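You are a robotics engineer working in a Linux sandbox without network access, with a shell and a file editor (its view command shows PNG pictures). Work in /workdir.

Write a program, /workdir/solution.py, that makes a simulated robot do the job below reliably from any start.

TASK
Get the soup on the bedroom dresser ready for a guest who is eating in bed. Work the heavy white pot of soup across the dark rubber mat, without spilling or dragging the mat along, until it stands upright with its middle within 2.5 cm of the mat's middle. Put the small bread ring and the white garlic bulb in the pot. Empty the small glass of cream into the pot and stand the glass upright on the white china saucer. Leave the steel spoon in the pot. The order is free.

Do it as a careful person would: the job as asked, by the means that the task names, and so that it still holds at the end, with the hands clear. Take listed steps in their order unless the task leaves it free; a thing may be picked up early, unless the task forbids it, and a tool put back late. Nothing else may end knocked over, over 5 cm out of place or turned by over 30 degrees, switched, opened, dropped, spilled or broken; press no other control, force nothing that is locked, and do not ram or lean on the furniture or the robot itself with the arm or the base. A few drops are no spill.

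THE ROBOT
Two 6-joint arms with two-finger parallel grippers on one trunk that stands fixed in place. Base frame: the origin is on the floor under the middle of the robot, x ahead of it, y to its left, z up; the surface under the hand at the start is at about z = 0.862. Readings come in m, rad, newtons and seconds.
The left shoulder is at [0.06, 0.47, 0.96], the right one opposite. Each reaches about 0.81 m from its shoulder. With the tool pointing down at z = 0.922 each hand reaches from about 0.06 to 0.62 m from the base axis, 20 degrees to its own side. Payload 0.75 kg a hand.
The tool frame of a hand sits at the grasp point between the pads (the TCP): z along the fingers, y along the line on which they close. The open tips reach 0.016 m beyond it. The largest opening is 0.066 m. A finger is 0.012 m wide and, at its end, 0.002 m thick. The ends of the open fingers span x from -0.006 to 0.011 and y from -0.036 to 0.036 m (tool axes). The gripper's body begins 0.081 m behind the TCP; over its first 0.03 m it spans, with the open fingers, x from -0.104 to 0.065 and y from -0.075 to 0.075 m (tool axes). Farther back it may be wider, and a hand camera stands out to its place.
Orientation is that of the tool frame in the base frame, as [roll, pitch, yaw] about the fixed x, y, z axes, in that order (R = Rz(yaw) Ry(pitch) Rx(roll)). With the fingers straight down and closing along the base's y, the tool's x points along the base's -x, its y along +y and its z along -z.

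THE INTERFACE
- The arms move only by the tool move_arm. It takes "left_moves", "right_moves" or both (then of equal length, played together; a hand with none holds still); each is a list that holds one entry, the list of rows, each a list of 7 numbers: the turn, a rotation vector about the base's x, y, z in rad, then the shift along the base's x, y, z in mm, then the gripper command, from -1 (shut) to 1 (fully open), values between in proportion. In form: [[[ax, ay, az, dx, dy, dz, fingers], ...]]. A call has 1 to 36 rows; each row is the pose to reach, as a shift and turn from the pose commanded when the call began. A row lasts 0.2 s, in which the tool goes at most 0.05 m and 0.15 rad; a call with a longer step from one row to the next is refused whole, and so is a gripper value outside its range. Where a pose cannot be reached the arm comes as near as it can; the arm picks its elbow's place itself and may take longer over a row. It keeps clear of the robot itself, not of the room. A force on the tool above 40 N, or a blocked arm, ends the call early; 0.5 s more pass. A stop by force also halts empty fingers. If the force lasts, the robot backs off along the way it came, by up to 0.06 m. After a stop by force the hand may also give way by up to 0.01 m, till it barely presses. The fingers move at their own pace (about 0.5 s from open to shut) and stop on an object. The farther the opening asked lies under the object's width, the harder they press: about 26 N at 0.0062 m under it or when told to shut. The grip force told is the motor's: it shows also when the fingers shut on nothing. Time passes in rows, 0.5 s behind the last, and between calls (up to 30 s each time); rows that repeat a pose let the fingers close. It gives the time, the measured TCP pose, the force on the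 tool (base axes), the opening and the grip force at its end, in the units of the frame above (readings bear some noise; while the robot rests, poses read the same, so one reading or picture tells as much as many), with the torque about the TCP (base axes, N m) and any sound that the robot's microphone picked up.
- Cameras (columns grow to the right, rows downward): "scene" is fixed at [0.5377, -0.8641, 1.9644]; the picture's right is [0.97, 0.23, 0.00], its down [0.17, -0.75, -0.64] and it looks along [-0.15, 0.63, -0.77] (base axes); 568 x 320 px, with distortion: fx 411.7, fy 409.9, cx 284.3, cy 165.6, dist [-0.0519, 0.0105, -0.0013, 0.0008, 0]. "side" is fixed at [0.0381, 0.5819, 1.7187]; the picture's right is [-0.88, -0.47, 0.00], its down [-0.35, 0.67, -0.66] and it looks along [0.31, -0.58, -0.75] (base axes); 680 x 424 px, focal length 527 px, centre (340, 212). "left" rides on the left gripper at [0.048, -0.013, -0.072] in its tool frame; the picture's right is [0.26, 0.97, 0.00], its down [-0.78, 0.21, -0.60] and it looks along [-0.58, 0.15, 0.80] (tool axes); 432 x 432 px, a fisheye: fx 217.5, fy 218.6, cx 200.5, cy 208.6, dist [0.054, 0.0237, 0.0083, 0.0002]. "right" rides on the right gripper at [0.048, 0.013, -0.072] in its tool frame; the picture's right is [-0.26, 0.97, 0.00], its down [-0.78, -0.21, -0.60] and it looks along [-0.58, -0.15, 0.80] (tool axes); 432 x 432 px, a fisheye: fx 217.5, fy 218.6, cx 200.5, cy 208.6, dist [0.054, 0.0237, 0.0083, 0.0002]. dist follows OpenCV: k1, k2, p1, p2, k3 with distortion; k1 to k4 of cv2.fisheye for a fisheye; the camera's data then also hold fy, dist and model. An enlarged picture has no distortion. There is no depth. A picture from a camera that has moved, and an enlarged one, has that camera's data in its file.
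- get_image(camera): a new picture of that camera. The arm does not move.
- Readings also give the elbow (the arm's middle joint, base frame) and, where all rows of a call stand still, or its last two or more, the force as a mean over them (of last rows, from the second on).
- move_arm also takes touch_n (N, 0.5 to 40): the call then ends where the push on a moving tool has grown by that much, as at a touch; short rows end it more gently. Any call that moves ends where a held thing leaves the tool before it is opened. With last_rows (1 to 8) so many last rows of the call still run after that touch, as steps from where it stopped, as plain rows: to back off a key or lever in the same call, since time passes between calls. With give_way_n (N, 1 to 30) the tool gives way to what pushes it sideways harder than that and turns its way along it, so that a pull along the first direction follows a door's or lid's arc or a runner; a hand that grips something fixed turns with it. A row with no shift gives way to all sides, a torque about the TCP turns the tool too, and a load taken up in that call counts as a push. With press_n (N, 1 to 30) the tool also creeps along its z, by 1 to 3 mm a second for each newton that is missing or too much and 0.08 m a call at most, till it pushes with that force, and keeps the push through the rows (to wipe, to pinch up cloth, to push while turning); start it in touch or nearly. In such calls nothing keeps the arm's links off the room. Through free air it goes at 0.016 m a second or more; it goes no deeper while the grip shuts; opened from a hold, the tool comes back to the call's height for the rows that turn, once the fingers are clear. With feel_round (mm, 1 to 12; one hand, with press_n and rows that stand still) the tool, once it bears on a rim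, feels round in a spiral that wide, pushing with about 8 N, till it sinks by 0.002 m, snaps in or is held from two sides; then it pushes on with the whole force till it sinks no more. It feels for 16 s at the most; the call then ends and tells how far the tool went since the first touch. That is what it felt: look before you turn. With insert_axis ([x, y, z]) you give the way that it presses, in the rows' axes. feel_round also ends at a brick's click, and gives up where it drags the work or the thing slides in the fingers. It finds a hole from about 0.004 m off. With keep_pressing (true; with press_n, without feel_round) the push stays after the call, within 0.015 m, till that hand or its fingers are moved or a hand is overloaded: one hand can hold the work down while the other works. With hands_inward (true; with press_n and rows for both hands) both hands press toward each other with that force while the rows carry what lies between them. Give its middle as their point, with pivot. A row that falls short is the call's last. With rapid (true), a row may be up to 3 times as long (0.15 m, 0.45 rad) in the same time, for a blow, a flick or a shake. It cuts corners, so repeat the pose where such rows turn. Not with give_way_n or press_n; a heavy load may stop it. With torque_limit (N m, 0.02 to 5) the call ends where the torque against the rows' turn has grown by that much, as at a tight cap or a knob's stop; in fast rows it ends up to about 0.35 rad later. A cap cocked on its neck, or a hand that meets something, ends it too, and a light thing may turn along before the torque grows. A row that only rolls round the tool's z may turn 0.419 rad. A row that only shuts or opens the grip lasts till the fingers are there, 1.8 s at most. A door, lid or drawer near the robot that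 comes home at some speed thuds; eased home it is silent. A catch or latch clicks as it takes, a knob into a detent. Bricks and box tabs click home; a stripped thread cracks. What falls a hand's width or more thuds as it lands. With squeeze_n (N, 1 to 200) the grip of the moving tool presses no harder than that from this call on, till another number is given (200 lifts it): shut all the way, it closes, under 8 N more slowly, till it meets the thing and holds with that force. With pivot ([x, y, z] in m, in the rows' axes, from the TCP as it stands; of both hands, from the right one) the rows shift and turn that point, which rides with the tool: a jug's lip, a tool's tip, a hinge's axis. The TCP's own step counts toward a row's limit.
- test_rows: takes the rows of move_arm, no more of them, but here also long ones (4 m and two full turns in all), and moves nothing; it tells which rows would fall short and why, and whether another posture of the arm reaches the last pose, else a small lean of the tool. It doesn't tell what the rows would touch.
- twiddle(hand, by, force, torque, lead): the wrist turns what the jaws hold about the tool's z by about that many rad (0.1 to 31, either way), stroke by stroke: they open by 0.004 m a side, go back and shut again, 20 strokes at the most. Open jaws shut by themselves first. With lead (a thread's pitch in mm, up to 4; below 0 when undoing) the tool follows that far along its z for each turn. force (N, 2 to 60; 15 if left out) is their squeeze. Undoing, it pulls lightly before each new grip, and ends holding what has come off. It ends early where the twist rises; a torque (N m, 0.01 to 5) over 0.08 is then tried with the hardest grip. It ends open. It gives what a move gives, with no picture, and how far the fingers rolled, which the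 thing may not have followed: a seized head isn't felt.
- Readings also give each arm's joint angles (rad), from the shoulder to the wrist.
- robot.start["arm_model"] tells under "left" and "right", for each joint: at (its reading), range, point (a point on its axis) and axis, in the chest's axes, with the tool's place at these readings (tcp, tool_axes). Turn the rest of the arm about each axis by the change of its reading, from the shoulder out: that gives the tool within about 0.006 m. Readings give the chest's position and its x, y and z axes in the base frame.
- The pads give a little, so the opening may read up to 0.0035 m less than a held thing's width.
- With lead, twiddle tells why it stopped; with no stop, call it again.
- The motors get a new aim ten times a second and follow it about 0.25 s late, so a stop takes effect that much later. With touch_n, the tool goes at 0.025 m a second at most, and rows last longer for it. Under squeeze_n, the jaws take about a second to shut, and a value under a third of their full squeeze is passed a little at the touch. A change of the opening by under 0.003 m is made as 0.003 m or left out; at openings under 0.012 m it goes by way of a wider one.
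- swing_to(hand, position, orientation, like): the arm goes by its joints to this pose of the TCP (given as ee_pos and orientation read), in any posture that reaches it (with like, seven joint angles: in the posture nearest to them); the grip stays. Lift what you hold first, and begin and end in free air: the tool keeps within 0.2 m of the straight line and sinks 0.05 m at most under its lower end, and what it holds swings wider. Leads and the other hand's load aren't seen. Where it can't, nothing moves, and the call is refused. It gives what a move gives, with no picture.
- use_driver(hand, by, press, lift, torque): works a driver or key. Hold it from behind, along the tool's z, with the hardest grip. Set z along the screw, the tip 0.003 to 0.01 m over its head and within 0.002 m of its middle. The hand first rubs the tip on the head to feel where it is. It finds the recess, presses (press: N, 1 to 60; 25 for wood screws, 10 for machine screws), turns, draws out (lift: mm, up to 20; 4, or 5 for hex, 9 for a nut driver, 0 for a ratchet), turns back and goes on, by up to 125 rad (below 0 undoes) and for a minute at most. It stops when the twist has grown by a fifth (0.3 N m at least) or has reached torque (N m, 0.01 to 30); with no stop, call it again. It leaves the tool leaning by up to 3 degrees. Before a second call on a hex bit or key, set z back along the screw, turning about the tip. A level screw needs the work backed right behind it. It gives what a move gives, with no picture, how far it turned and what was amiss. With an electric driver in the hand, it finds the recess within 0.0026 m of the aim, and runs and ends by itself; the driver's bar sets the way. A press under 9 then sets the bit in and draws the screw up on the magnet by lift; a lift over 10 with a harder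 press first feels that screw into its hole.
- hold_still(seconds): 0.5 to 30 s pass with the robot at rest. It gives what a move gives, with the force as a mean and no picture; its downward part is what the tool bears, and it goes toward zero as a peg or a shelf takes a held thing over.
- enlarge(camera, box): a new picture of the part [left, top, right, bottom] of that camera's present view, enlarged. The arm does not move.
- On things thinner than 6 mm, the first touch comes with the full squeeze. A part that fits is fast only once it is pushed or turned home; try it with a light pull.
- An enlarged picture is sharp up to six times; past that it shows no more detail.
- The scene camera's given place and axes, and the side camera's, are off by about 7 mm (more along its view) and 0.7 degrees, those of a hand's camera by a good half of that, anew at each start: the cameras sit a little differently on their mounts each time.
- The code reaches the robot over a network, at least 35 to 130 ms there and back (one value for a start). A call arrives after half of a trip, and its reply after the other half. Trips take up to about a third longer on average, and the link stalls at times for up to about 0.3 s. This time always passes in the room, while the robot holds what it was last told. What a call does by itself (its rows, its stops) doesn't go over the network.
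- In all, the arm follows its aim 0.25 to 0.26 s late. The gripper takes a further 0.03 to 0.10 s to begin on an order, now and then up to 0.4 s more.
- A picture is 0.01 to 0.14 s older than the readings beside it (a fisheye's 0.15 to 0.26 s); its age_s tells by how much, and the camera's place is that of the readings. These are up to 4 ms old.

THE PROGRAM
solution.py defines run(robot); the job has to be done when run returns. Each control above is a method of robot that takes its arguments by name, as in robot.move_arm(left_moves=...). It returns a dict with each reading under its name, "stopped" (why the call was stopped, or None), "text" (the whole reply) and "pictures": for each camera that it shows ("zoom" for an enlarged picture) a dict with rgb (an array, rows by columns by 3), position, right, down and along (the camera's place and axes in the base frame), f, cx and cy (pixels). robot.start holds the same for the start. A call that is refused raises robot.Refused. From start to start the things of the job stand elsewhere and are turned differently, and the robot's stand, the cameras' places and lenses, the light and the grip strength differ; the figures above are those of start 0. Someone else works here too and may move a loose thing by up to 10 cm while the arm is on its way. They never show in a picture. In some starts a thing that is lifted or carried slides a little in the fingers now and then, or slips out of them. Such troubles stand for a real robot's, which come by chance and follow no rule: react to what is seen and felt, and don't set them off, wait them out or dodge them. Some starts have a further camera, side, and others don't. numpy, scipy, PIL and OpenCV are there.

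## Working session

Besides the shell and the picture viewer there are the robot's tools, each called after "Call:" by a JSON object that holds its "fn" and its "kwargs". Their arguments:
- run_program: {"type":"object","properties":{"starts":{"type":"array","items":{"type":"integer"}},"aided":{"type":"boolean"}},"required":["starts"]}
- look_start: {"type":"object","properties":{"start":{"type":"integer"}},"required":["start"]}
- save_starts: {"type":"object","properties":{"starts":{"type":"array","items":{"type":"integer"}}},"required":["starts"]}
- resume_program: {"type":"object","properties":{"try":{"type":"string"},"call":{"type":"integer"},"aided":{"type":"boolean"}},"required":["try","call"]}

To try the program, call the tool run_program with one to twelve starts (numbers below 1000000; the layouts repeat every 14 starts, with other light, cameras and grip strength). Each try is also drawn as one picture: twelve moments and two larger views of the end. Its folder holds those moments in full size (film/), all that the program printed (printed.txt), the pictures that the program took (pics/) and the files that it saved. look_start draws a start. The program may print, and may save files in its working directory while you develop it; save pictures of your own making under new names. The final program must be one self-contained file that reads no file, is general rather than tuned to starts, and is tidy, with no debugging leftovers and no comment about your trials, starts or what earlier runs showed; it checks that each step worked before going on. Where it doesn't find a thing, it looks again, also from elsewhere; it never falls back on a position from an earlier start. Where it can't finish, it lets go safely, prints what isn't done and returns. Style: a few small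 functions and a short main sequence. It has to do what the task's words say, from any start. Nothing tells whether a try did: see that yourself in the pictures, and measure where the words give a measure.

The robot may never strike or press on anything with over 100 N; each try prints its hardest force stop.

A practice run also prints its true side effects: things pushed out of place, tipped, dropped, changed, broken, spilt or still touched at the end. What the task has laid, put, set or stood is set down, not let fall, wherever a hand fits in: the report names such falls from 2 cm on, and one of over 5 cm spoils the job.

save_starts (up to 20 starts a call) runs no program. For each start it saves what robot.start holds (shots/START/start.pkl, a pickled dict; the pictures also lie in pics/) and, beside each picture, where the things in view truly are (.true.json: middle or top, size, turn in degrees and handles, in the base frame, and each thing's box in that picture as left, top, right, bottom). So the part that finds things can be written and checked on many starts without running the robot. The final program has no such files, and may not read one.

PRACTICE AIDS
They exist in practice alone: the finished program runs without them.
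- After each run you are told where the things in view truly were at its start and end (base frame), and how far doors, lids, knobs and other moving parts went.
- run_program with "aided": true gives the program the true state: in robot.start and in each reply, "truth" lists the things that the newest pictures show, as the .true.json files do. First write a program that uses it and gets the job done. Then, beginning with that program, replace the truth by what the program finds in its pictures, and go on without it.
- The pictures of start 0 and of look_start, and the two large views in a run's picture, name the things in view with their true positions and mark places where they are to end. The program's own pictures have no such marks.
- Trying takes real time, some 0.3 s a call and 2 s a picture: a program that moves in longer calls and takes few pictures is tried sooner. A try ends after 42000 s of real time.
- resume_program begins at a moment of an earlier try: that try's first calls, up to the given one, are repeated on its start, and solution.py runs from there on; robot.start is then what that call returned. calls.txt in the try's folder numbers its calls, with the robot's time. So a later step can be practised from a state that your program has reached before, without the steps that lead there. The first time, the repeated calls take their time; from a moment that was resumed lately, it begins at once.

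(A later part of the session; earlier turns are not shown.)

View /workdir/runs/025_start60/film.png

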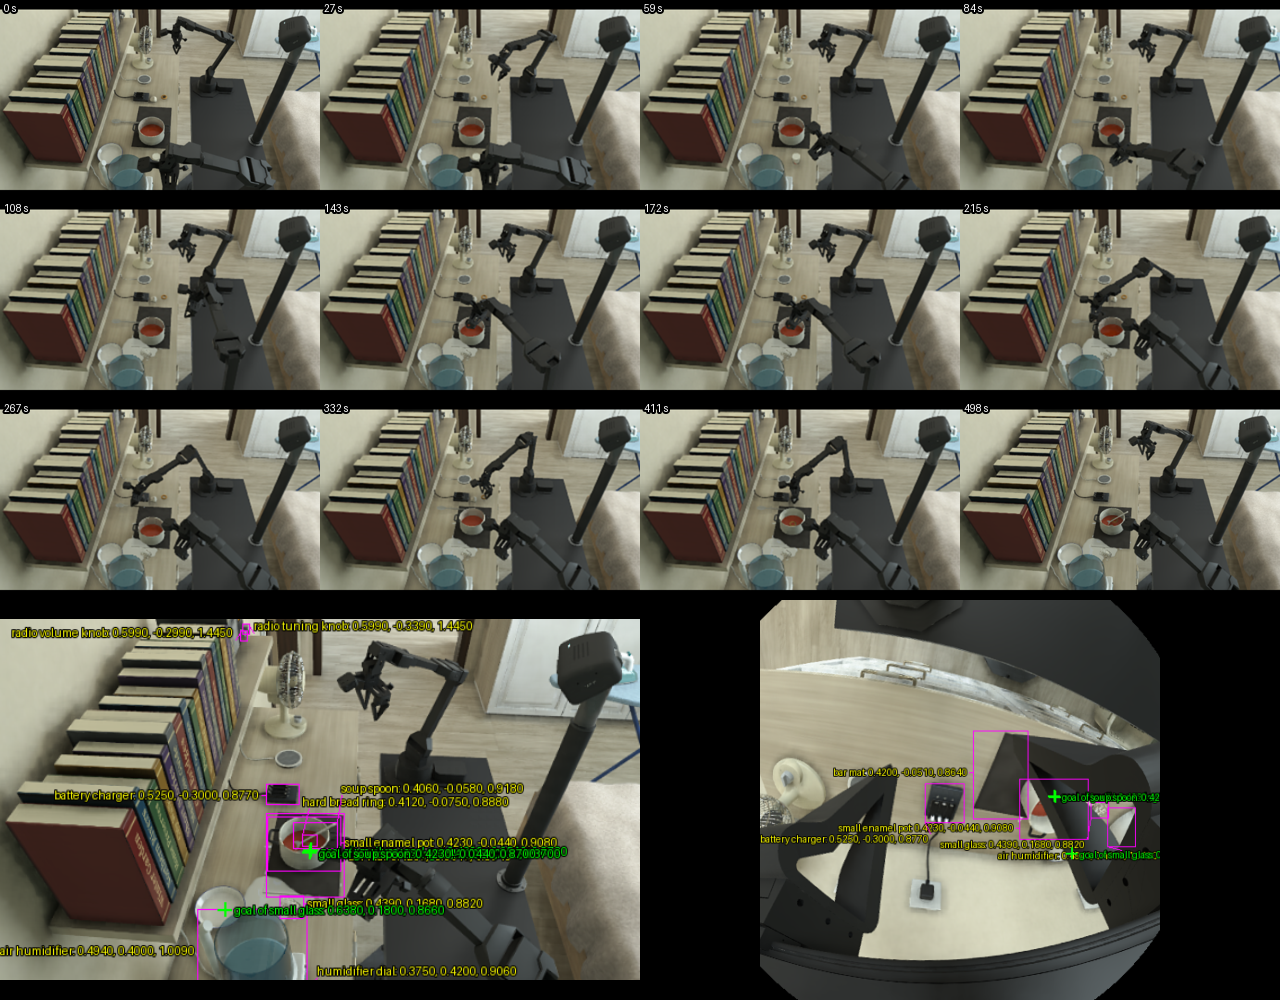

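```bash
cd /workdir && ls && ls tries 2>/dev/null | tail -20; cat build.sh; cat src/e_steps.py
```

```text
bench.py
bench2.py
build.sh
c1.py
cal.py
cal2.py
cal3.py
devlib.py
ed.py
expo.py
feat.py
final_v1.py
final_v2.py
final_v3.py
fj.py
fs.py
g1.py
g2.py
g3.py
geo.py
gfit.py
gr.py
gs.py
gsil.py
gw.py
ik.py
lag.py
lg.sh
lib.py
mont.py
off.py
p0.py
p1.py
p2.py
p3.py
p4.py
pc.py
pg.py
pg2.py
pg3.py
pics
pour.py
pour2.py
pour3.py
pv.py
runs
s1.py
sc.py
shots
show.py
sm.sh
solution.py
sp.py
sp2.py
sp3.py
sp4.py
sr.py
sr2.py
sr3.py
src
src_012
src_old
st47.py
start0
t1.py
td.py
tips.py
view
#!/bin/bash
# usage: build.sh [main.py]  -> dev build ; build.sh final
cd /workdir
if [ "$1" = final ]; then cat src/[a-y]_*.py > solution.py; else cat src/[a-y]_*.py $1 src/z_dev.py > solution.py; fi
cat src/[a-y]_*.py > lib.py
python3 -c "import solution"
# ---------------------------------------------------------------- taking and letting go

Load = collections.namedtuple("Load", "kind hold width taken_at")


def holds(hand):
    """Whether the load still keeps the fingers apart, once they have come to rest."""
    if hand.load is not None and hand.read("finger_force") < 3:
        hand.move([hand.pose] * 8)
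    return hand.load is not None and hand.read("opening") > 0.5 * hand.load.width


def check_hold(hand):
    if not holds(hand):
        raise Trouble(f"the {hand.load.kind.name} has slipped out")


def grasp(hand, kind, force, widths):
    """Shut on a thing, lift it a little and note how it is held: the hand's pose as seen from the thing."""
    width = hand.shut(force)
    if not widths[0] < width < widths[1]:
        raise Trouble(f"the {kind.name} is not in the fingers")
    pose, place = hand.pose, hand.known.pop(kind)[:3, 3]
    across = unit(at_height(pose[:3, 1], 0))
    thing = frame(place + across * (across @ (pose[:3, 3] - place)), turn("z", heading_of(across) - 90))
    hand.load = Load(kind, np.linalg.inv(thing) @ pose, width, pose)
    lift(hand, pose[2, 3] + 0.03, 0.04)
    check_hold(hand)


def release(hand, width):
    """Open the fingers this wide and tell the pose in which the load was left."""
    check_hold(hand)
    pose = hand.pose @ np.linalg.inv(hand.load.hold)
    hand.open(width)
    return pose


def let_go(hand):
    """Set a load down where it was taken, loosen the fingers and draw the hand clear."""
    if holds(hand):
        travel(hand, raised(hand.load.taken_at, 0.05), speed=0.07)
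        hand.touch_down(hand.load.taken_at)
    hand.open(max(hand.read("opening") + 0.008, 0.036))
    lift(hand, TOP + 0.16, 0.07)


def check_in_pot(hand, kind, pose):
    """Look whether the pot stands round the place where a thing was left."""
    if apart(look_at_pot(hand)[:3, 3], pose[:3, 3]) > POT_RADIUS:
        raise Trouble(f"the {kind.name} has missed the pot")


# ---------------------------------------------------------------- the cream

def grasp_glass(hand, grip):
    """Shut softly first: quick fingers would make the cream slop."""
    hand.settle(grip)
    hand.shut(4)
    grasp(hand, GLASS, 200, (0.03, 0.052))


def take_glass(hand):
    """Grip the glass just over its centre of mass, so that its weight does not tip it in the fingers."""
    def plan(glass):
        place = glass[:3, 3] + 0.03 * UP
        ways = hand.heading_to(place) + np.array([0, 10, -10, 20, -20, 30, -30, 45, 60])
        return choose(hand, [frame(place, pointing(way, 30)) for way in ways], obstacles_but(hand, GLASS))

    hand.open()
    grip = plan(look_closely(hand, GLASS, lambda glass: raised(plan(glass), 0.055)))
    hover(hand, GLASS, grip)
    grasp_glass(hand, grip)


def pouring_pose(hand, pot, tilt):
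    """The hand's pose with the glass tilted about its lip, low over the pot."""
    way = hand.heading_to(pot[:3, 3])
    spout = way + 65 + 60 * tilt / 106
    axes = turn("z", spout) @ turn("y", tilt) @ turn("z", -45)
    ahead = np.interp(tilt, (40, 80), (0.018, 0.0)) * towards(spout) - 0.006 * towards(way)
    lip = at_height(pot[:3, 3] + ahead, POT_RIM + np.interp(tilt, (0, 25, 70, 106), (0.04, 0.03, 0.038, 0.06)))
    return frame(lip - axes @ (GLASS_RADIUS * towards(45.0) + GLASS_HEIGHT * UP), axes) @ hand.load.hold


def soup_is_creamy(hand):
    """Cream turns the red soup orange."""
    points = grid(look_at_pot(hand)[:3, 3], 0.06, 0.005, SOUP_LEVEL)
    soup = points[hand.view.sample(warm(hand.view), points) > 0.9]
    red, green, _ = np.median(hand.view.colours(soup), 0)
    return red - green < 0.65


def pour_cream(hand):
    if not holds(hand):
        take_glass(hand)
    pot = look_at_pot(hand, 0.07)
    hand.settle(pouring_pose(hand, pot, 0), 0.005)
    check_hold(hand)
    for tilts in (np.linspace(0, 40, 11), np.linspace(40, 72, 11), np.linspace(72, 106, 11)):
        hand.follow([pouring_pose(hand, pot, tilt) for tilt in tilts[1:]])
    hand.follow([hand.pose] * 12)
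    hand.follow([raised(pouring_pose(hand, pot, 106 * (1 - share)), 0.06 * share) for share in eased(30)])
    if not soup_is_creamy(hand):
        raise Trouble("the soup shows no cream")


def stand_glass(hand):
    def plan(saucer):
        place = at_height(saucer[:3, 3], SAUCER_FLOOR)
        way = hand.heading_to(place)
        shifts = np.vstack([np.zeros(3), circle(0.012, 8), circle(0.024, 12)])
        return choose(hand, [frame(place + shift, turn("z", way + aside)) @ hand.load.hold
                             for shift in shifts for aside in (0, 10, 20, 30)], obstacles_but(hand, SAUCER))

    if not holds(hand):
        take_glass(hand)
    goal = plan(look_closely(hand, SAUCER, lambda saucer: raised(plan(saucer), 0.09)))
    hover(hand, SAUCER, goal)
    hand.touch_down(goal)
    grip = hand.pose
    glass = hand.known[GLASS] = release(hand, FULL_OPENING)
    lift(hand, grip[2, 3] + 0.07, 0.05)
    above = hand.pose
    if apart(look_closely(hand, SAUCER, lambda _: above)[:3, 3], glass[:3, 3]) > 0.045:
        grasp_glass(hand, grip)
        raise Trouble("the glass has missed the saucer")


# ---------------------------------------------------------------- the pot

def pull_pot(hand):
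    """Pinch the pot's wall and draw it to the mat's middle in short, slow strokes."""
    def plan(pot):
        wall = [0, hand.side * (POT_RADIUS - 0.002), POT_RIM - TOP - 0.03]
        return pot @ frame(wall, turn("x", -hand.side * 3) @ pointing(0, 20))

    hand.open(0.036)
    pot = look_closely(hand, POT, lambda pot: raised(plan(pot), 0.09))
    hand.settle(raised(plan(pot), 0.045), 0.005)
    hand.settle(plan(pot), 0.004)
    if not 0.001 < hand.shut() < 0.01:
        raise Trouble("the pot's wall is not in the fingers")
    end = frame(hand.place + hand.known[MAT][:3, 3] - pot[:3, 3], hand.pose[:3, :3])
    for _ in range(12):
        rest = apart(hand.place, end[:3, 3])
        if rest > 0.003:
            hand.go(blend(hand.pose, end, min(1, 0.03 / rest)), 0.02)
    let_go(hand)
    hand.open()


def pot_is_centred(hand):
    return apart(seek(hand, POT)[:3, 3], seek(hand, MAT)[:3, 3]) < 0.016


def centre_pot(hand):
    if not pot_is_centred(hand):
        pull_pot(hand)
        if not pot_is_centred(hand):
            raise Trouble("the pot is off the mat's middle")


# ---------------------------------------------------------------- the bread ring and the garlic

def take_food(hand, kind, force):
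    """Grip a round thing as deep as can be, with the fingertips just off the dresser."""
    def plan(food, obstacles):
        place = food[:3, 3] + 0.003 * UP
        return choose(hand, [frame(place, pointing(hand.heading_to(place) + aside, lean)) for lean in (8, 20, 30)
                             for aside in (0, 20, -20, 40, -40, 60, -60, 80, -80)], obstacles)

    hand.open()
    food = look_closely(hand, kind, lambda food: raised(plan(food, obstacles_but(hand, kind)), 0.07))
    grip = plan(food, np.vstack([obstacles_but(hand, kind), clutter_round(hand, kind)]))
    hover(hand, kind, grip)
    hand.skim(grip)
    grasp(hand, kind, force, (0.025, 0.056))


def lay_in_pot(hand, aside, ahead, z, lean):
    kind, pot = hand.load.kind, look_at_pot(hand)[:3, 3]
    way = hand.heading_to(pot) + aside
    goal = frame(at_height(pot + ahead * towards(way), z), pointing(way, lean))
    way_in = [within_reach(hand, goal @ frame([0, 0, -back], np.eye(3))) for back in (0.09, 0.045, 0.0)]
    check_hold(hand)
    for pose in way_in:
        hand.settle(pose, 0.005)
    left_at = release(hand, hand.read("opening") + 0.01)
    for pose in way_in[-2::-1]:
        hand.go(pose, 0.06)
    check_in_pot(hand, kind, left_at)


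def add_ring(hand):
    if not holds(hand):
        take_food(hand, RING, 10)
    lay_in_pot(hand, 0, -0.002, SOUP_LEVEL + 0.005, 10)


def add_garlic(hand):
    if not holds(hand):
        take_food(hand, GARLIC, 16)
    lay_in_pot(hand, 35, 0.025, POT_FLOOR + 0.02, 16)


# ---------------------------------------------------------------- the spoon

def take_spoon(hand):
    def plan(spoon):
        return choose(hand, [spoon @ frame([-back, 0, 0.005], turn("x", roll) @ pointing(0, lean))
                             for roll in (0, 4, 8, 12) for back in (0.1, 0.09, 0.08, 0.12)
                             for lean in (28, 24, 20, 34, 15)], obstacles_but(hand, SPOON), 0.03)

    hand.open()
    grip = plan(look_closely(hand, SPOON, lambda spoon: raised(plan(spoon), 0.06)))
    hand.open(0.03)
    hand.touch_down(grip)
    grasp(hand, SPOON, 200, (0.002, 0.014))


def lay_spoon_aside(hand):
    """Move the spoon to the mat's far corner, where the pot will not bar the way to it."""
    if not holds(hand):
        take_spoon(hand)
    spoon = hand.known[MAT] @ frame([MAT_HALF[0] + 0.124, hand.side * (MAT_HALF[1] - 0.033), 0], np.eye(3))
    hand.go(raised(spoon @ hand.load.hold, 0.03), 0.07)
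    hand.touch_down(spoon @ hand.load.hold)
    release(hand, 0.03)
    hand.known[SPOON] = spoon
    lift(hand, TOP + 0.08, 0.07)
    hand.open()


def add_spoon(hand):
    """Lower the bowl to the pot's floor, with the handle over the rim."""
    if not holds(hand):
        take_spoon(hand)
    pot = look_at_pot(hand, aside=0.06)[:3, 3]
    way = hand.heading_to(pot) + hand.side * 25
    check_hold(hand)
    for ahead, height, slope in ((0.035, 0.105, 5), (0.04, 0.075, 14), (0.046, 0.042, 24), (0.048, 0.014, 32)):
        tip = frame(at_height(pot + ahead * towards(way), POT_FLOOR + height), turn("z", way) @ turn("y", slope))
        hand.settle(tip @ frame([-0.03, 0, -0.004], np.eye(3)) @ hand.load.hold, 0.005)
    left_at = release(hand, 0.025)
    lift(hand, TOP + 0.16, 0.05)
    hand.open()
    check_in_pot(hand, SPOON, left_at)
```

```bash
cd /workdir && cat src/a_core.py; cat src/f_main.py; cat pg3.py; cat gs.py; cat sm.sh; cat lg.sh
```

```text
"""Get the soup ready: cream, pot to the mat's middle, bread ring, garlic and spoon.

Each hand first calibrates its joints and its camera on the mat's edges. Everything is then
found with the hand cameras, looked at again just before it is touched, and checked afterwards.
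Lengths are in metres and, unless a name says otherwise, angles are in degrees.
"""
import collections
import copy
import itertools

import cv2
import numpy as np
from scipy import ndimage
from scipy.optimize import least_squares
from scipy.spatial.transform import Rotation

TOP, FRONT_EDGE, BACK_EDGE = 0.862, 0.265, 0.735
MAT_HALF, MAT_TOP = np.array([0.11, 0.165]), TOP + 0.004
POT_RADIUS, POT_FLOOR, POT_RIM, SOUP_LEVEL = 0.073, TOP + 0.008, TOP + 0.089, TOP + 0.028
GLASS_RADIUS, GLASS_HEIGHT = 0.023, 0.055
SAUCER_RADIUS, SAUCER_FLOOR, SAUCER_RIM = 0.07, TOP + 0.004, TOP + 0.018
TANK_RADIUS, TANK_TOP = 0.079, TOP + 0.245
SPOON_LENGTH = 0.191

FULL_OPENING = 0.066
FINGERTIP = np.array([0.0025, 0.0, 0.016])
WRIST_TO_TIP, UPPER_ARM, FOREARM = 0.216, 0.306, 0.300
UP = np.array([0.0, 0.0, 1.0])


class Trouble(Exception):
    """A step cannot be finished."""


# ---------------------------------------------------------------- geometry

def turn(axis, degrees):
    return Rotation.from_euler(axis, degrees, degrees=True).as_matrix()


def pointing(heading=0.0, lean=0.0, spin=0.0):
    """Tool axes: fingers down, leant forward along the heading, then spun about themselves."""
    return turn("z", heading) @ turn("y", -lean) @ turn("z", spin) @ np.diag([-1.0, 1.0, -1.0])


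def frame(place, axes):
    pose = np.eye(4)
    pose[:3, :3], pose[:3, 3] = axes, place
    return pose


def hinge(point, rotation_vector):
    axes = Rotation.from_rotvec(rotation_vector).as_matrix()
    return frame(point - axes @ point, axes)


def apply(pose, points):
    return np.asarray(points) @ pose[:3, :3].T + pose[:3, 3]


def at_height(xy, z):
    xy = np.asarray(xy, float)[..., :2]
    return np.concatenate([xy, np.full(xy.shape[:-1] + (1,), z)], -1)


def towards(heading):
    angle = np.radians(heading)
    return np.stack([np.cos(angle), np.sin(angle), np.zeros_like(angle)], -1)


def heading_of(vector):
    return np.degrees(np.arctan2(vector[1], vector[0]))


def apart(a, b):
    """Level distance."""
    return np.linalg.norm(np.asarray(a)[..., :2] - np.asarray(b)[..., :2], axis=-1)


def unit(vector):
    return vector / np.linalg.norm(vector, axis=-1, keepdims=True)


def ramp(values, low, high):
    return np.clip((values - low) / (high - low), 0, 1)


def circle(radius, count=24):
    return radius * towards(np.arange(count) * 360.0 / count)


def grid(middle, half, step, z):
    half = np.broadcast_to(half, 2)
    xs, ys = (middle[i] + np.arange(-half[i], half[i] + step / 2, step) for i in (0, 1))
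    return at_height(np.stack(np.meshgrid(xs, ys, indexing="ij"), -1), z).reshape(-1, 3)


def blend(start, end, share):
    swing = Rotation.from_matrix(end[:3, :3] @ start[:3, :3].T).as_rotvec()
    return frame(start[:3, 3] + share * (end[:3, 3] - start[:3, 3]),
                 Rotation.from_rotvec(share * swing).as_matrix() @ start[:3, :3])


def eased(count):
    return (1 - np.cos(np.linspace(0, np.pi, count + 1)[1:])) / 2


def raised(pose, height):
    return frame(pose[:3, 3] + height * UP, pose[:3, :3])


def gap(a, b):
    """Distance and angle between two poses."""
    return (np.linalg.norm(a[:3, 3] - b[:3, 3]),
            np.degrees(Rotation.from_matrix(a[:3, :3] @ b[:3, :3].T).magnitude()))


# ---------------------------------------------------------------- pictures

class View:
    """A hand camera's picture with its pose and fisheye lens. Parts that are hidden read as NaN."""

    def __init__(self, picture):
        self.log_colour = np.log(cv2.GaussianBlur(picture["rgb"].astype(np.float32), (0, 0), 0.7) + 8)
        self.glare = ramp(np.exp(self.log_colour.max(-1)) - 8, 235, 250)
        axes = np.transpose([picture["right"], picture["down"], picture["along"]])
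        self.pose = frame(picture["position"], axes)
        self.focal = np.array([picture["f"], picture["fy"]])
        self.centre = np.array([picture["cx"], picture["cy"]]) - 0.5
        self.fisheye = picture["dist"]

    @property
    def eye(self):
        return self.pose[:3, 3]

    @property
    def light(self):
        return self.log_colour.mean(-1)

    @property
    def tint(self):
        return self.log_colour[..., 2] - self.log_colour[..., 0]

    def project(self, points):
        local = (np.asarray(points) - self.eye) @ self.pose[:3, :3]
        off_axis = np.linalg.norm(local[..., :2], axis=-1, keepdims=True) + 1e-9
        angle = np.arctan2(off_axis, local[..., 2:])
        bent = angle * np.polyval([*self.fisheye[::-1], 1.0], angle ** 2)
        return local[..., :2] * bent / off_axis * self.focal + self.centre

    def sample(self, layer, points):
        return read_pixels(layer, self.project(points))

    def colours(self, points):
        return np.stack([self.sample(self.log_colour[..., i], points) for i in range(3)], -1)

    def without(self, corners, margin=1):
        """This view with the convex thing that has these corners blanked out."""
        hull = cv2.convexHull(np.clip(self.project(corners), -5000, 5000).astype(np.int32))
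        mask = cv2.fillConvexPoly(np.zeros(self.log_colour.shape[:2], np.uint8), hull, 1)
        cv2.polylines(mask, [hull], True, 1, 2 * margin)
        view = copy.copy(self)
        view.log_colour = np.where(mask[..., None] > 0, np.nan, self.log_colour)
        return view


def read_pixels(layer, pixels):
    pixels = np.nan_to_num(pixels, nan=-9.0)
    return ndimage.map_coordinates(layer, [pixels[..., 1], pixels[..., 0]], order=1, cval=np.nan)


def finger_corners(side, opening):
    """Corners of one finger, from the middle between the fingertips, in tool axes."""
    sections = [(0.0, 0.007, 0.0, 0.003), (-0.036, 0.018, 0.002, 0.017),
                (-0.071, 0.029, 0.005, 0.027), (-0.097, 0.022, 0.006, 0.027)]
    return np.array([[x, side * (opening / 2 + y), z]
                     for z, half, inner, outer in sections for x in (-half, half) for y in (inner, outer)])


# ---------------------------------------------------------------- the hands

class Hand:
    """One arm. Its pose is that of the point between the fingertips, corrected by the calibration."""

    def __init__(self, robot, name, readings, known):
        self.robot, self.name, self.readings, self.known = robot, name, readings, known
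        self.model = robot.start["arm_model"][name]
        self.chest = np.array(robot.start["chest position"])
        self.shoulder = self.chest + self.model["point"][1]
        self.side = np.sign(self.shoulder[1])
        self.errors, self.wood, self.mat = np.zeros(12), np.zeros(3), None
        self.play, self.lead = np.zeros(2), np.zeros(2)
        self.fingers, self.load, self.view = 1.0, None, None

    def read(self, what):
        return np.array(self.readings[f"{self.name}_{what}"])

    def chain(self, angles):
        pose = np.eye(4)
        for point, axis, angle in zip(self.model["point"], self.model["axis"], angles - self.model["at"]):
            pose = pose @ hinge(self.chest + point, np.multiply(axis, angle))
        return pose

    def correction(self, angles, errors):
        """What takes the hand from where it is read to where it is, given the joints' errors."""
        return self.chain(angles + np.insert(errors[:6], 2, 0.0)) @ np.linalg.inv(self.chain(angles))

    def read_pose(self):
        axes = Rotation.from_euler("xyz", self.read("orientation")).as_matrix()
        return frame(self.read("ee_pos") + axes @ FINGERTIP, axes)

    @property
    def pose(self):
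        return self.correction(self.read("joint angles"), self.errors) @ self.read_pose()

    @property
    def place(self):
        return self.pose[:3, 3]

    def heading_to(self, place):
        return heading_of(np.asarray(place)[:2] - self.shoulder[:2])

    def arm(self, pose):
        """Where the elbow and the wrist are at this pose."""
        wrist = apply(pose, [0, 0, -WRIST_TO_TIP])
        span = min(np.linalg.norm(wrist - self.shoulder), UPPER_ARM + FOREARM)
        out = unit(wrist - self.shoulder)
        along = (UPPER_ARM ** 2 - FOREARM ** 2 + span ** 2) / (2 * span)
        above = np.sqrt(max(UPPER_ARM ** 2 - along ** 2, 0.0))
        return self.shoulder + along * out + above * unit(UP - out * out[2]), wrist

    def bends(self, pose):
        """How far the shoulder and the elbow are bent at this pose, in radians."""
        elbow, wrist = self.arm(pose)
        out = towards(self.heading_to(wrist))
        upper, fore = (np.arctan2(link @ out, link[2]) for link in (elbow - self.shoulder, wrist - elbow))
        return np.array([upper, fore - upper])

    def led(self, pose, lead):
        """The pose with the shoulder and the elbow bent further by this lead."""
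        elbow, wrist = self.arm(pose)
        axis = towards(self.heading_to(wrist) + 90)
        return hinge(self.shoulder, axis * lead[0]) @ hinge(elbow, axis * lead[1]) @ pose

    def move(self, poses, gain=3, **options):
        """One call, a row to each pose. The command leads the joints by what their friction takes."""
        now, lead, rows = self.pose, self.lead, []
        bends = [self.bends(pose) for pose in [now, *poses]]
        for pose, change in zip(poses, np.diff(bends, axis=0)):
            lead = np.clip(lead + np.clip(gain * change, -0.01, 0.01), -self.play, self.play)
            aim = self.led(pose, lead - self.lead)
            rows.append([*Rotation.from_matrix(aim[:3, :3] @ now[:3, :3].T).as_rotvec(),
                         *(1000 * (aim[:3, 3] - now[:3, 3])), self.fingers])
        self.readings.update(self.robot.move_arm(**{f"{self.name}_moves": [np.array(rows).tolist()]}, **options))
        lead = np.zeros(2) if self.readings["stopped"] else lead + bends[-1] - self.bends(self.pose)
        self.lead = np.clip(lead, -self.play, self.play)
        return self.readings["stopped"]

    def follow(self, poses, **options):
        """Pass through these poses. A stretched arm reads its friction as a large force, so it may go on twice."""
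        for _ in range(3):
            stopped = self.move(poses, **options)
            if not stopped:
                return
            if "force" not in stopped or self.bends(self.pose)[1] > 0.8:
                break
            poses = poses[np.argmin([np.dot(gap(self.pose, pose), (1, 0.003)) for pose in poses]):]
        raise Trouble(f"the {self.name} hand was {stopped}")

    def go(self, goal, speed=0.11):
        """Move straight and smoothly to a pose."""
        start = self.pose
        distance, angle = gap(start, goal)
        poses = [blend(start, goal, share) for share in eased(int(max(distance / speed, angle / 22) / 0.2) + 3)]
        for first in range(0, len(poses), 36):
            self.follow(poses[first:first + 36])

    def measure_play(self, swing=0.07):
        """Bend the shoulder and the elbow there and back: the way back falls short by twice their play."""
        for sign in (1, -1):
            goal = self.led(self.pose, [sign * swing, -sign * swing])
            self.go(goal)
        self.play = np.clip((self.bends(self.pose) - self.bends(goal)) * [0.45, -0.45], 0, 0.03)
        self.lead = self.play * [-1, 1]

    def settle(self, goal, within=0.003):
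        """Move to a pose in ever smaller steps, since the soft joints trail and overshoot."""
        for _ in range(5):
            distance, angle = gap(self.pose, goal)
            if apart(self.place, goal[:3, 3]) < within and distance < 1.5 * within and angle < 0.8 + 400 * within:
                break
            self.go(blend(self.pose, goal, 1 - 0.02 / distance if distance > 0.035 else 1), 0.07)

    def touch_down(self, goal):
        """Sink in small steps on a surface that is expected at this pose, till it lightly bears the hand."""
        self.settle(raised(goal, 0.03), 0.004)
        self.go(raised(goal, 0.011), 0.05)
        short, firm = 0.0, np.clip(self.read("wrist_force")[2], 7, 11) + 6
        while short < 0.005 and self.read("wrist_force")[2] < firm:
            if self.place[2] < goal[2, 3] - 0.02:
                raise Trouble(f"nothing bears the {self.name} hand")
            aim = raised(self.pose, -0.002)
            self.follow([aim], gain=1)
            behind = self.place[2] - aim[2, 3]
            short = short + behind if behind > 0.001 else 0.0

    def skim(self, goal):
        """Feel for the surface, then come down again till the fingertips barely reach it and can still shut.

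        Only the shoulder lowers the hand and only the wrist steers it, so that no other joint's play comes in."""
        self.touch_down(goal)
        low = self.place[2] + 0.0015
        for height in (0.018, 0.009):
            self.go(raised(goal, height), 0.05)
        for _ in range(25):
            if self.place[2] > low:
                pose, miss = self.pose, at_height(goal[:3, 3] - self.place, 0)
                steering = hinge(self.arm(pose)[1], 0.6 * np.cross(pose[:3, 2], miss) / WRIST_TO_TIP)
                self.follow([self.led(steering @ pose, [0.003, 0.0])], gain=0)

    def open(self, width=FULL_OPENING):
        self.fingers, self.load = min(1.0, 2 * width / FULL_OPENING - 1), None
        self.follow([self.pose])

    def shut(self, force=200):
        """Shut the fingers and tell how far apart they stay."""
        self.fingers = -1.0
        self.follow([self.pose] * 3, squeeze_n=force)
        return float(self.read("opening"))

    def snap(self):
        """An uncorrected picture, with the readings that belong to it."""
        view = View(self.robot.get_image(camera=self.name)["pictures"][self.name])
        view.angles, view.hand_pose = self.read("joint angles"), self.read_pose()
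        view.opening = float(self.read("opening"))
        return view

    def corrected(self, raw, errors):
        mount = frame(errors[9:], Rotation.from_rotvec(errors[6:9]).as_matrix())
        correction = self.correction(raw.angles, errors)
        view = copy.copy(raw)
        view.pose, view.hand_pose = correction @ raw.pose @ mount, correction @ raw.hand_pose
        return view

    def look(self, raw=None):
        """A picture in its true pose, its colours told against the wood nearby, the fingers blanked out."""
        view = self.corrected(raw or self.snap(), self.errors)
        view.log_colour = view.log_colour - self.wood
        for side in (-1, 1):
            view = view.without(apply(view.hand_pose, finger_corners(side, view.opening)), 3)
        near = grid([0.5, view.eye[1]], [0.21, 0.25], 0.01, TOP)
        wood = near[np.abs(view.sample(view.tint, near) + 0.04) < 0.08]
        if len(wood) > 100:
            view.log_colour -= np.median(view.colours(wood), 0)
        return view


# ---------------------------------------------------------------- the job

def succeeds(step, hand):
    try:
        step(hand)
    except (Trouble, hand.robot.Refused) as trouble:
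        print(f"{step.__name__}: {trouble}")
        return False
    return True


def attempt(step, hand, tries=4):
    """Do a step, starting afresh after trouble. If it will not work, let go and say so."""
    for _ in range(tries):
        if succeeds(step, hand):
            return True
        if not holds(hand):
            succeeds(let_go, hand)
    succeeds(let_go, hand)
    print("Not done:", step.__name__.replace("_", " "))
    return False


def run(robot):
    readings, known = dict(robot.start), {}
    left, right = (Hand(robot, name, readings, known) for name in ("left", "right"))
    if not (attempt(calibrate, right, 2) and attempt(calibrate, left, 2)):
        print("Not done: the whole job")
        return
    known[MAT] = align(right, left)
    for step in (look_round, pour_cream, stand_glass, park):
        attempt(step, left)
    for step in (look_round, lay_spoon_aside, centre_pot, add_ring, add_garlic, add_spoon, centre_pot, park):
        attempt(step, right)

def run(robot):
    readings, known = dict(robot.start), {}
    left, right = (Hand(robot, name, readings, known) for name in ("left", "right"))
    attempt(calibrate, right, 2); attempt(calibrate, left, 2)
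    known[MAT] = align(right, left)
    for step in (look_round, pour_cream, stand_glass, park):
        attempt(step, left)
    travel(left,lookouts(left)[0]); left.snap()
import sys,glob,pickle,numpy as np,re,os
from lib import *
np.set_printoptions(precision=0,suppress=True,linewidth=250)
for d in sorted(sum([glob.glob(f'runs/{r}*') for r in sys.argv[1].split(',')],[])):
    if not os.path.exists(d+'/log.pkl'): continue
    try: L=pickle.load(open(d+'/log.pkl','rb'))
    except Exception as x: continue
    if not isinstance(L,dict): continue
    out=[]
    for e in L['log']:
        r=e['read']
        if 'left' in e['pics'] and r.get('left_finger_force',0)>3 and 'small glass' in e['truth']:
            R=Rotation.from_euler('xyz',r['left_orientation']).as_matrix(); t=e['truth']['small glass']
            out.append('%s t%d o%.1f'%(str(R.T@(np.array(t['centre'])-r['left_ee_pos'])*1e3).replace('.','').replace('  ',' '),t['tilt'],r['left_opening']*1e3))
    print(d[5:],' | '.join([out[0],out[1],out[2],out[-1]] if len(out)>3 else out))
#!/bin/bash
for d in runs/$1_*; do echo == $d; cat $d/printed.txt; grep '^#!!' $d/log.txt | cut -c1-130;  grep 'stopped\|REFUSED\|sound\|heard\|reach' $d/log.txt | grep -v '^#\|get_image' | sed -E 's/stops so far[^N]*N//; s/ +/ /g' | cut -c1-250; grep '# locate' $d/log.txt | awk '{k=$3; v=($3=="bread"?$5:$4); a[k]=a[k]" "v} END{for(k in a) if (k!="mat") printf "%s%s; ",k,a[k]}' | sed 's/ 0\./ /g'; echo; done
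#!/bin/bash
# lg.sh run from [to]
awk -v a=$2 -v b=${3:-9999} '{ if ($1 ~ /^[0-9]+$/) n=$1; if (n>=a && n<=b) print }' runs/$1/log.txt | grep -v get_image | sed -E 's/attempt>//; s/stops so far[^N]*N//; s/ q \[[^]]*\]//; s/ +/ /g' | cut -c1-${W:-200}
```

```bash
cd /workdir && ls runs | tail -40; ls runs/025_start60 runs/025_start60/pics | head -60; sed -n 38,60p runs/025_start60/calls.txt | cut -c1-400; cat st47.py pg2.py | head -80; cat src/z_dev.py
```

```text
015_start37
015_start38
015_start39
015_start40
015_start41
016_start42
016_start43
016_start44
016_start45
016_start46
016_start47
016_start48
017_start47
018_start47
019_start47
020_start47
021_start47
022_start47
023_start24
023_start25
023_start3
023_start30
023_start33
023_start36
023_start41
023_start47
024_start49
024_start50
024_start51
024_start52
024_start53
024_start54
024_start55
025_start56
025_start57
025_start58
025_start59
025_start60
025_start61
025_start62
runs/025_start60:
calls.txt
film
film.png
pics
printed.txt
solution.py

runs/025_start60/pics:
000_left.json
000_left.png
000_right.json
000_right.png
000_scene.json
000_scene.png
000_side.json
000_side.png
005_right.json
005_right.png
008_right.json
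008_right.png
010_right.json
010_right.png
013_right.json
013_right.png
015_right.json
015_right.png
018_right.json
018_right.png
024_left.json
024_left.png
027_left.json
027_left.png
029_left.json
029_left.png
032_left.json
032_left.png
034_left.json
034_left.png
037_left.json
037_left.png
041_left.json
041_left.png
043_left.json
043_left.png
044_left.json
044_left.png
045_left.json
045_left.png
051_left.json
051_left.png
052_left.json
052_left.png
068_left.json
068_left.png
070_left.json
070_left.png
073_left.json
073_left.png
075_left.json
38 73.1 s move_arm
39 74.9 s move_arm
40 76.3 s move_arm
41 76.4 s get_image
42 76.5 s get_image
43 78.1 s move_arm
44 79.5 s move_arm
45 80.9 s move_arm
46 83.9 s move_arm
47 85.0 s move_arm
48 86.8 s move_arm
49 89.1 s move_arm
50 90.5 s move_arm
51 92.1 s move_arm
52 93.1 s move_arm
53 95.8 s move_arm
54 95.9 s get_image
55 98.8 s move_arm
56 98.9 s get_image
57 102.5 s move_arm
58 102.5 s get_image
59 106.1 s move_arm
60 106.1 s get_image

def setup47(robot):
    readings, known = dict(robot.start), {}
    robot.start.setdefault("arm_model",{'left': {'at': [-0.00209, -0.28658, 0.0, 1.40202, 0.00052, 2.03401, -0.00314], 'range': [[-3.05433, 3.05433], [-1.81514, 1.22173], [0.0, 0.0], [0.03491, 3.10669], [-3.05433, 3.05433], [-1.8326, 2.19911], [-3.05433, 3.05433]], 'point': [[0.06, 0.47, -0.048], [0.06, 0.47, 0.0], [0.06, 0.47, 0.0], [0.0323, 0.4699, 0.3046], [0.212, 0.4703, 0.3925], [0.3018, 0.4705, 0.4365], [0.301, 0.4704, 0.3318]], 'axis': [[0.0, 0.0, -1.0], [-0.002, 1.0, 0.0], [0.0, 0.0, 0.0], [-0.002, 1.0, 0.0], [-0.8981, -0.0018, -0.4397], [-0.0018, 1.0, -0.0005], [0.0079, 0.0005, 1.0]], 'slides': [False, False, False, False, False, False, False], 'tcp': [0.3003, 0.4704, 0.2368], 'tool_axes': [[-1.0, 0.0007, 0.0071], [0.0007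, 1.0, -0.0005], [-0.0071, -0.0005, -1.0]]}, 'right': {'at': [0.85905, 0.14643, 0.0, 0.89745, 0.0007, 2.10766, 0.85818], 'range': [[-3.05433, 3.05433], [-1.81514, 1.22173], [0.0, 0.0], [0.03491, 3.10669], [-3.05433, 3.05433], [-1.8326, 2.19911], [-3.05433, 3.05433]], 'point': [[0.06, -0.47, -0.0481], [0.06, -0.47, 0.0], [0.06, -0.47, 0.0], [0.1271, -0.3923, 0.2881], [0.24, -0.2614, 0.3887], [0.2964, -0.1959, 0.439], [0.2957, -0.1967, 0.3343]], 'axis': [[0.0, 0.0, 1.0], [-0.7572, 0.6532, 0.0], [0.0, 0.0, 0.0], [-0.7572, 0.6532, 0.0], [0.5646, 0.6544, 0.503], [-0.7574, 0.6529, 0.0007], [-0.0069, -0.007, -1.0]], 'slides': [False, False, False, False, False, False, False], 'tcp': [0.2951, -0.1973, 0.2393], 'tool_axes': [[-1.0, -0.0003, 0.0061], [-0.0004, 1.0, -0.007], [-0.0061, -0.007, -1.0]]}})
    h=Hand(robot,"left",readings,known)
    h.errors=np.array([0.003576908683632722, -0.00414397524311377, -0.0014126909033789167, 0.022882344804021505, -0.06562717906568735, -0.011335960059059002, 0.004037740291798192, -0.001754211231633094, -0.004829666757265412, 0.00010662947512472512, -0.00022312550707034783, -0.0003175143928294559]); h.wood=np.array([5.076295852661133, 5.0989089012146, 4.980352401733398]); h.play=np.array([.012,.012]); h.lead=np.array([.006,0.])
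    K={'mat': [[0.9998973273304983, 0.01432950792337776, 0.0, 0.42881912722332416], [-0.01432950792337776, 0.9998973273304983, -0.0, -0.10506970206253702], [-0.0, 0.0, 1.0, 0.862], [0.0, 0.0, 0.0, 1.0]], 'humidifier': [[1.0, 0.0, 0.0, 0.5041666666666669], [0.0, 1.0, 0.0, 0.34583333333333355], [0.0, 0.0, 1.0, 0.862], [0.0, 0.0, 0.0, 1.0]], 'pot': [[1.0, 0.0, 0.0, 0.4322222222222224], [0.0, 1.0, 0.0, -0.02444444444444433], [0.0, 0.0, 1.0, 0.862], [0.0, 0.0, 0.0, 1.0]], 'saucer': [[1.0, 0.0, 0.0, 0.5322222222222225], [0.0, 1.0, 0.0, 0.1433333333333336], [0.0, 0.0, 1.0, 0.862], [0.0, 0.0, 0.0, 1.0]], 'glass': [[1.0, 0.0, 0.0, 0.31944444444444464], [0.0, 1.0, 0.0, 0.14166666666666702], [0.0, 0.0, 1.0, 0.862], [0.0, 0.0, 0.0, 1.0]]}
    for kd in (MAT,POT,TANK,SAUCER,GLASS): known[kd]=np.array(K[kd.name])
    return h

def gt(): DEV.say('#G',{k:v for k,v in DEV.T.get('small glass',{}).items() if k not in('box','name','size')})
def run(robot):
    h=setup47(robot)
    p0=h.pose
    lift(h,TOP+.16); h.measure_play(); DEV.say('#play',h.play); h.settle(p0)
    place=h.known[GLASS][:3,3]; way=h.heading_to(place)
    h.snap(); t0=DEV.at('small glass')
    for ahead in (.006,0,-.006):
        for z in (.022,.016,.028,.034,.040):
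            p=place+at_height(DEV.at('small glass')-t0,0)
            g=frame(p+ahead*towards(way)+z*UP,pointing(way,30))
            h.settle(g,.002)
            a=h.shut(4); b=h.shut(200); h.snap(); gt()
            p=place+at_height(DEV.at('small glass')-t0,0)
            DEV.say('#R',ahead,z,'tip',turn('z',-way)@(h.place-p)*1e3,'open',a,b)
            h.open(b+.006); h.open()


# ======================================================== DEV
import pickle as _pk, traceback as _tb
class _Rec:
    def __init__(s,r):
        s._r=r; s.start=r.start; s.Refused=r.Refused; s.log=[]; s.moves=[]; s.f=open('log.txt','w'); s.T={}; s.n=0; s._upd(r.start); s.last=dict(r.start)
    def _upd(s,r):
        for t in r.get('truth') or []: s.T[t['name']]=t
    def at(s,n): return np.array(s.T[n].get('centre',s.T[n].get('top')))
    def say(s,*a):
        with np.printoptions(precision=4,suppress=True,linewidth=200): print(*a,file=s.f,flush=True)
    def __getattr__(s,name):
        fn=getattr(s._r,name)
        def call(**kw):
            s.n+=1
            who='>'.join(f.name for f in _tb.extract_stack()[:-1] if 'solution' in f.filename and f.name not in('run','follow','_f','move','attempt','succeeds','_s','_w','go','<listcomp>','<lambda>','_main'))
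            try: r=fn(**kw)
            except s.Refused as e: s.say(s.n,who,'REFUSED',e); raise
            s._upd(r)
            if 't' in r: s.last=r
            if name=='move_arm':
                for h in('left','right'):
                    if h+'_moves' in kw:
                        rows=kw[h+'_moves'][0]; s.moves.append(dict(n=s.n,hand=h,who=who,rows=rows,read={k:v for k,v in r.items() if k not in('pictures','truth')})); H=_H.get(h); p=''
                        if H is not None:
                            H.readings.update(r); p=np.round(H.place,4)
                        extra=[l for l in r['text'].split('\n') if not l.startswith(('left_','right_','t:','chest','left joints','right joints'))]
                        s.say(s.n,r['t'],who,h[0],len(rows),'d',np.round(rows[-1][3:6],1).tolist(),'tip',p,'e',np.round((p-s.want[:3,3])*1e3).astype(int).tolist(),'F',r[h+'_wrist_force'],'o',r[h+'_opening'],r[h+'_finger_force'],'q',np.round(np.delete(r[h+'_joint angles'],2),2).tolist(),*extra)
            else: s.say(s.n,who,name,kw if name!='test_rows' else r['text'])
            if r.get('pictures'):
                s.log.append(dict(n=s.n,who=who,pics={c:{**p,'rgb':cv2.imencode('.webp',p['rgb'],[cv2.IMWRITE_WEBP_QUALITY,101])[1]} for c,p in r['pictures'].items()},truth=dict(s.T),read={k:v for k,v in s.last.items() if k not in('pictures','truth','text')},errors={h:H.errors.copy() for h,H in _H.items()},wood={h:H.wood.copy() for h,H in _H.items()},known={k.name:np.copy(v) for H in _H.values() for k,v in H.known.items()}))
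            return r
        return call
_H={}
_init=Hand.__init__
def _i(s,robot,name,*a): _init(s,robot,name,*a); _H[name]=s
Hand.__init__=_i
_TN={'mat':'bar mat','pot':'small enamel pot','humidifier':'air humidifier','saucer':'saucer','glass':'small glass','garlic':'garlic','bread ring':'hard bread ring','spoon':'soup spoon'}
_loc=locate
def locate(view,kind,middle,half,*a,**k):
    r=_loc(view,kind,middle,half,*a,**k); t=DEV.T.get(_TN.get(kind.name)); x=''
    if t:
        p=np.array(t.get('centre',t.get('top')))+(.0655*towards(t['yaw']+90.) if kind is SPOON else 0); x=('err',np.round((r[1]-p)[:2]*1e3),'z',p[2],'yaw',t.get('yaw'),'tilt',t.get('tilt'))
    DEV.say('# locate',kind.name,'%.2f'%r[0],r[1][:2],'%.1f'%r[2],*x)
    DEV.log[-1].setdefault('loc',[]).append((kind.name,np.copy(middle),half,r))
    if t and ASSIST and kind not in(MAT,) and p[2]<1.05 and MAT in _H['left'].known:
        near=np.all(np.abs(p[:2]-np.asarray(middle)[:2])<np.asarray(half)+.02)
        if near and (r[0]<kind.least or apart(p,r[1])>.03):
            r=_loc(view,kind,p,.015); DEV.say('#!! ASSIST',kind.name,r)
            r=(1,r[1],r[2]) if r[0]>.2 else (1,at_height(p,TOP),t['yaw']+90 if kind is SPOON else 0.)
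    return r
ASSIST=globals().get('ASSIST',False)
_fol=Hand.move
def _f(s,poses,**k):
    DEV.want=poses[-1]; return _fol(s,poses,**k)
Hand.move=_f
def _snapped(fn,before):
    def _w(hand,*a):
        if before: hand.snap()
        r=fn(hand,*a)
        if not before: hand.snap()
        return r
    return _w
grasp=_snapped(grasp,False); release=_snapped(release,True)
_print=print
def print(*a,**k):
    if 'file' not in k: DEV.say('#!! PRINT',*a)
    _print(*a,**k)
_main=run
def run(robot):
    global DEV
    DEV=_Rec(robot)
    try: _main(DEV)
    finally: _pk.dump(dict(start=robot.start,log=DEV.log,moves=DEV.moves),open('log.pkl','wb'))
```

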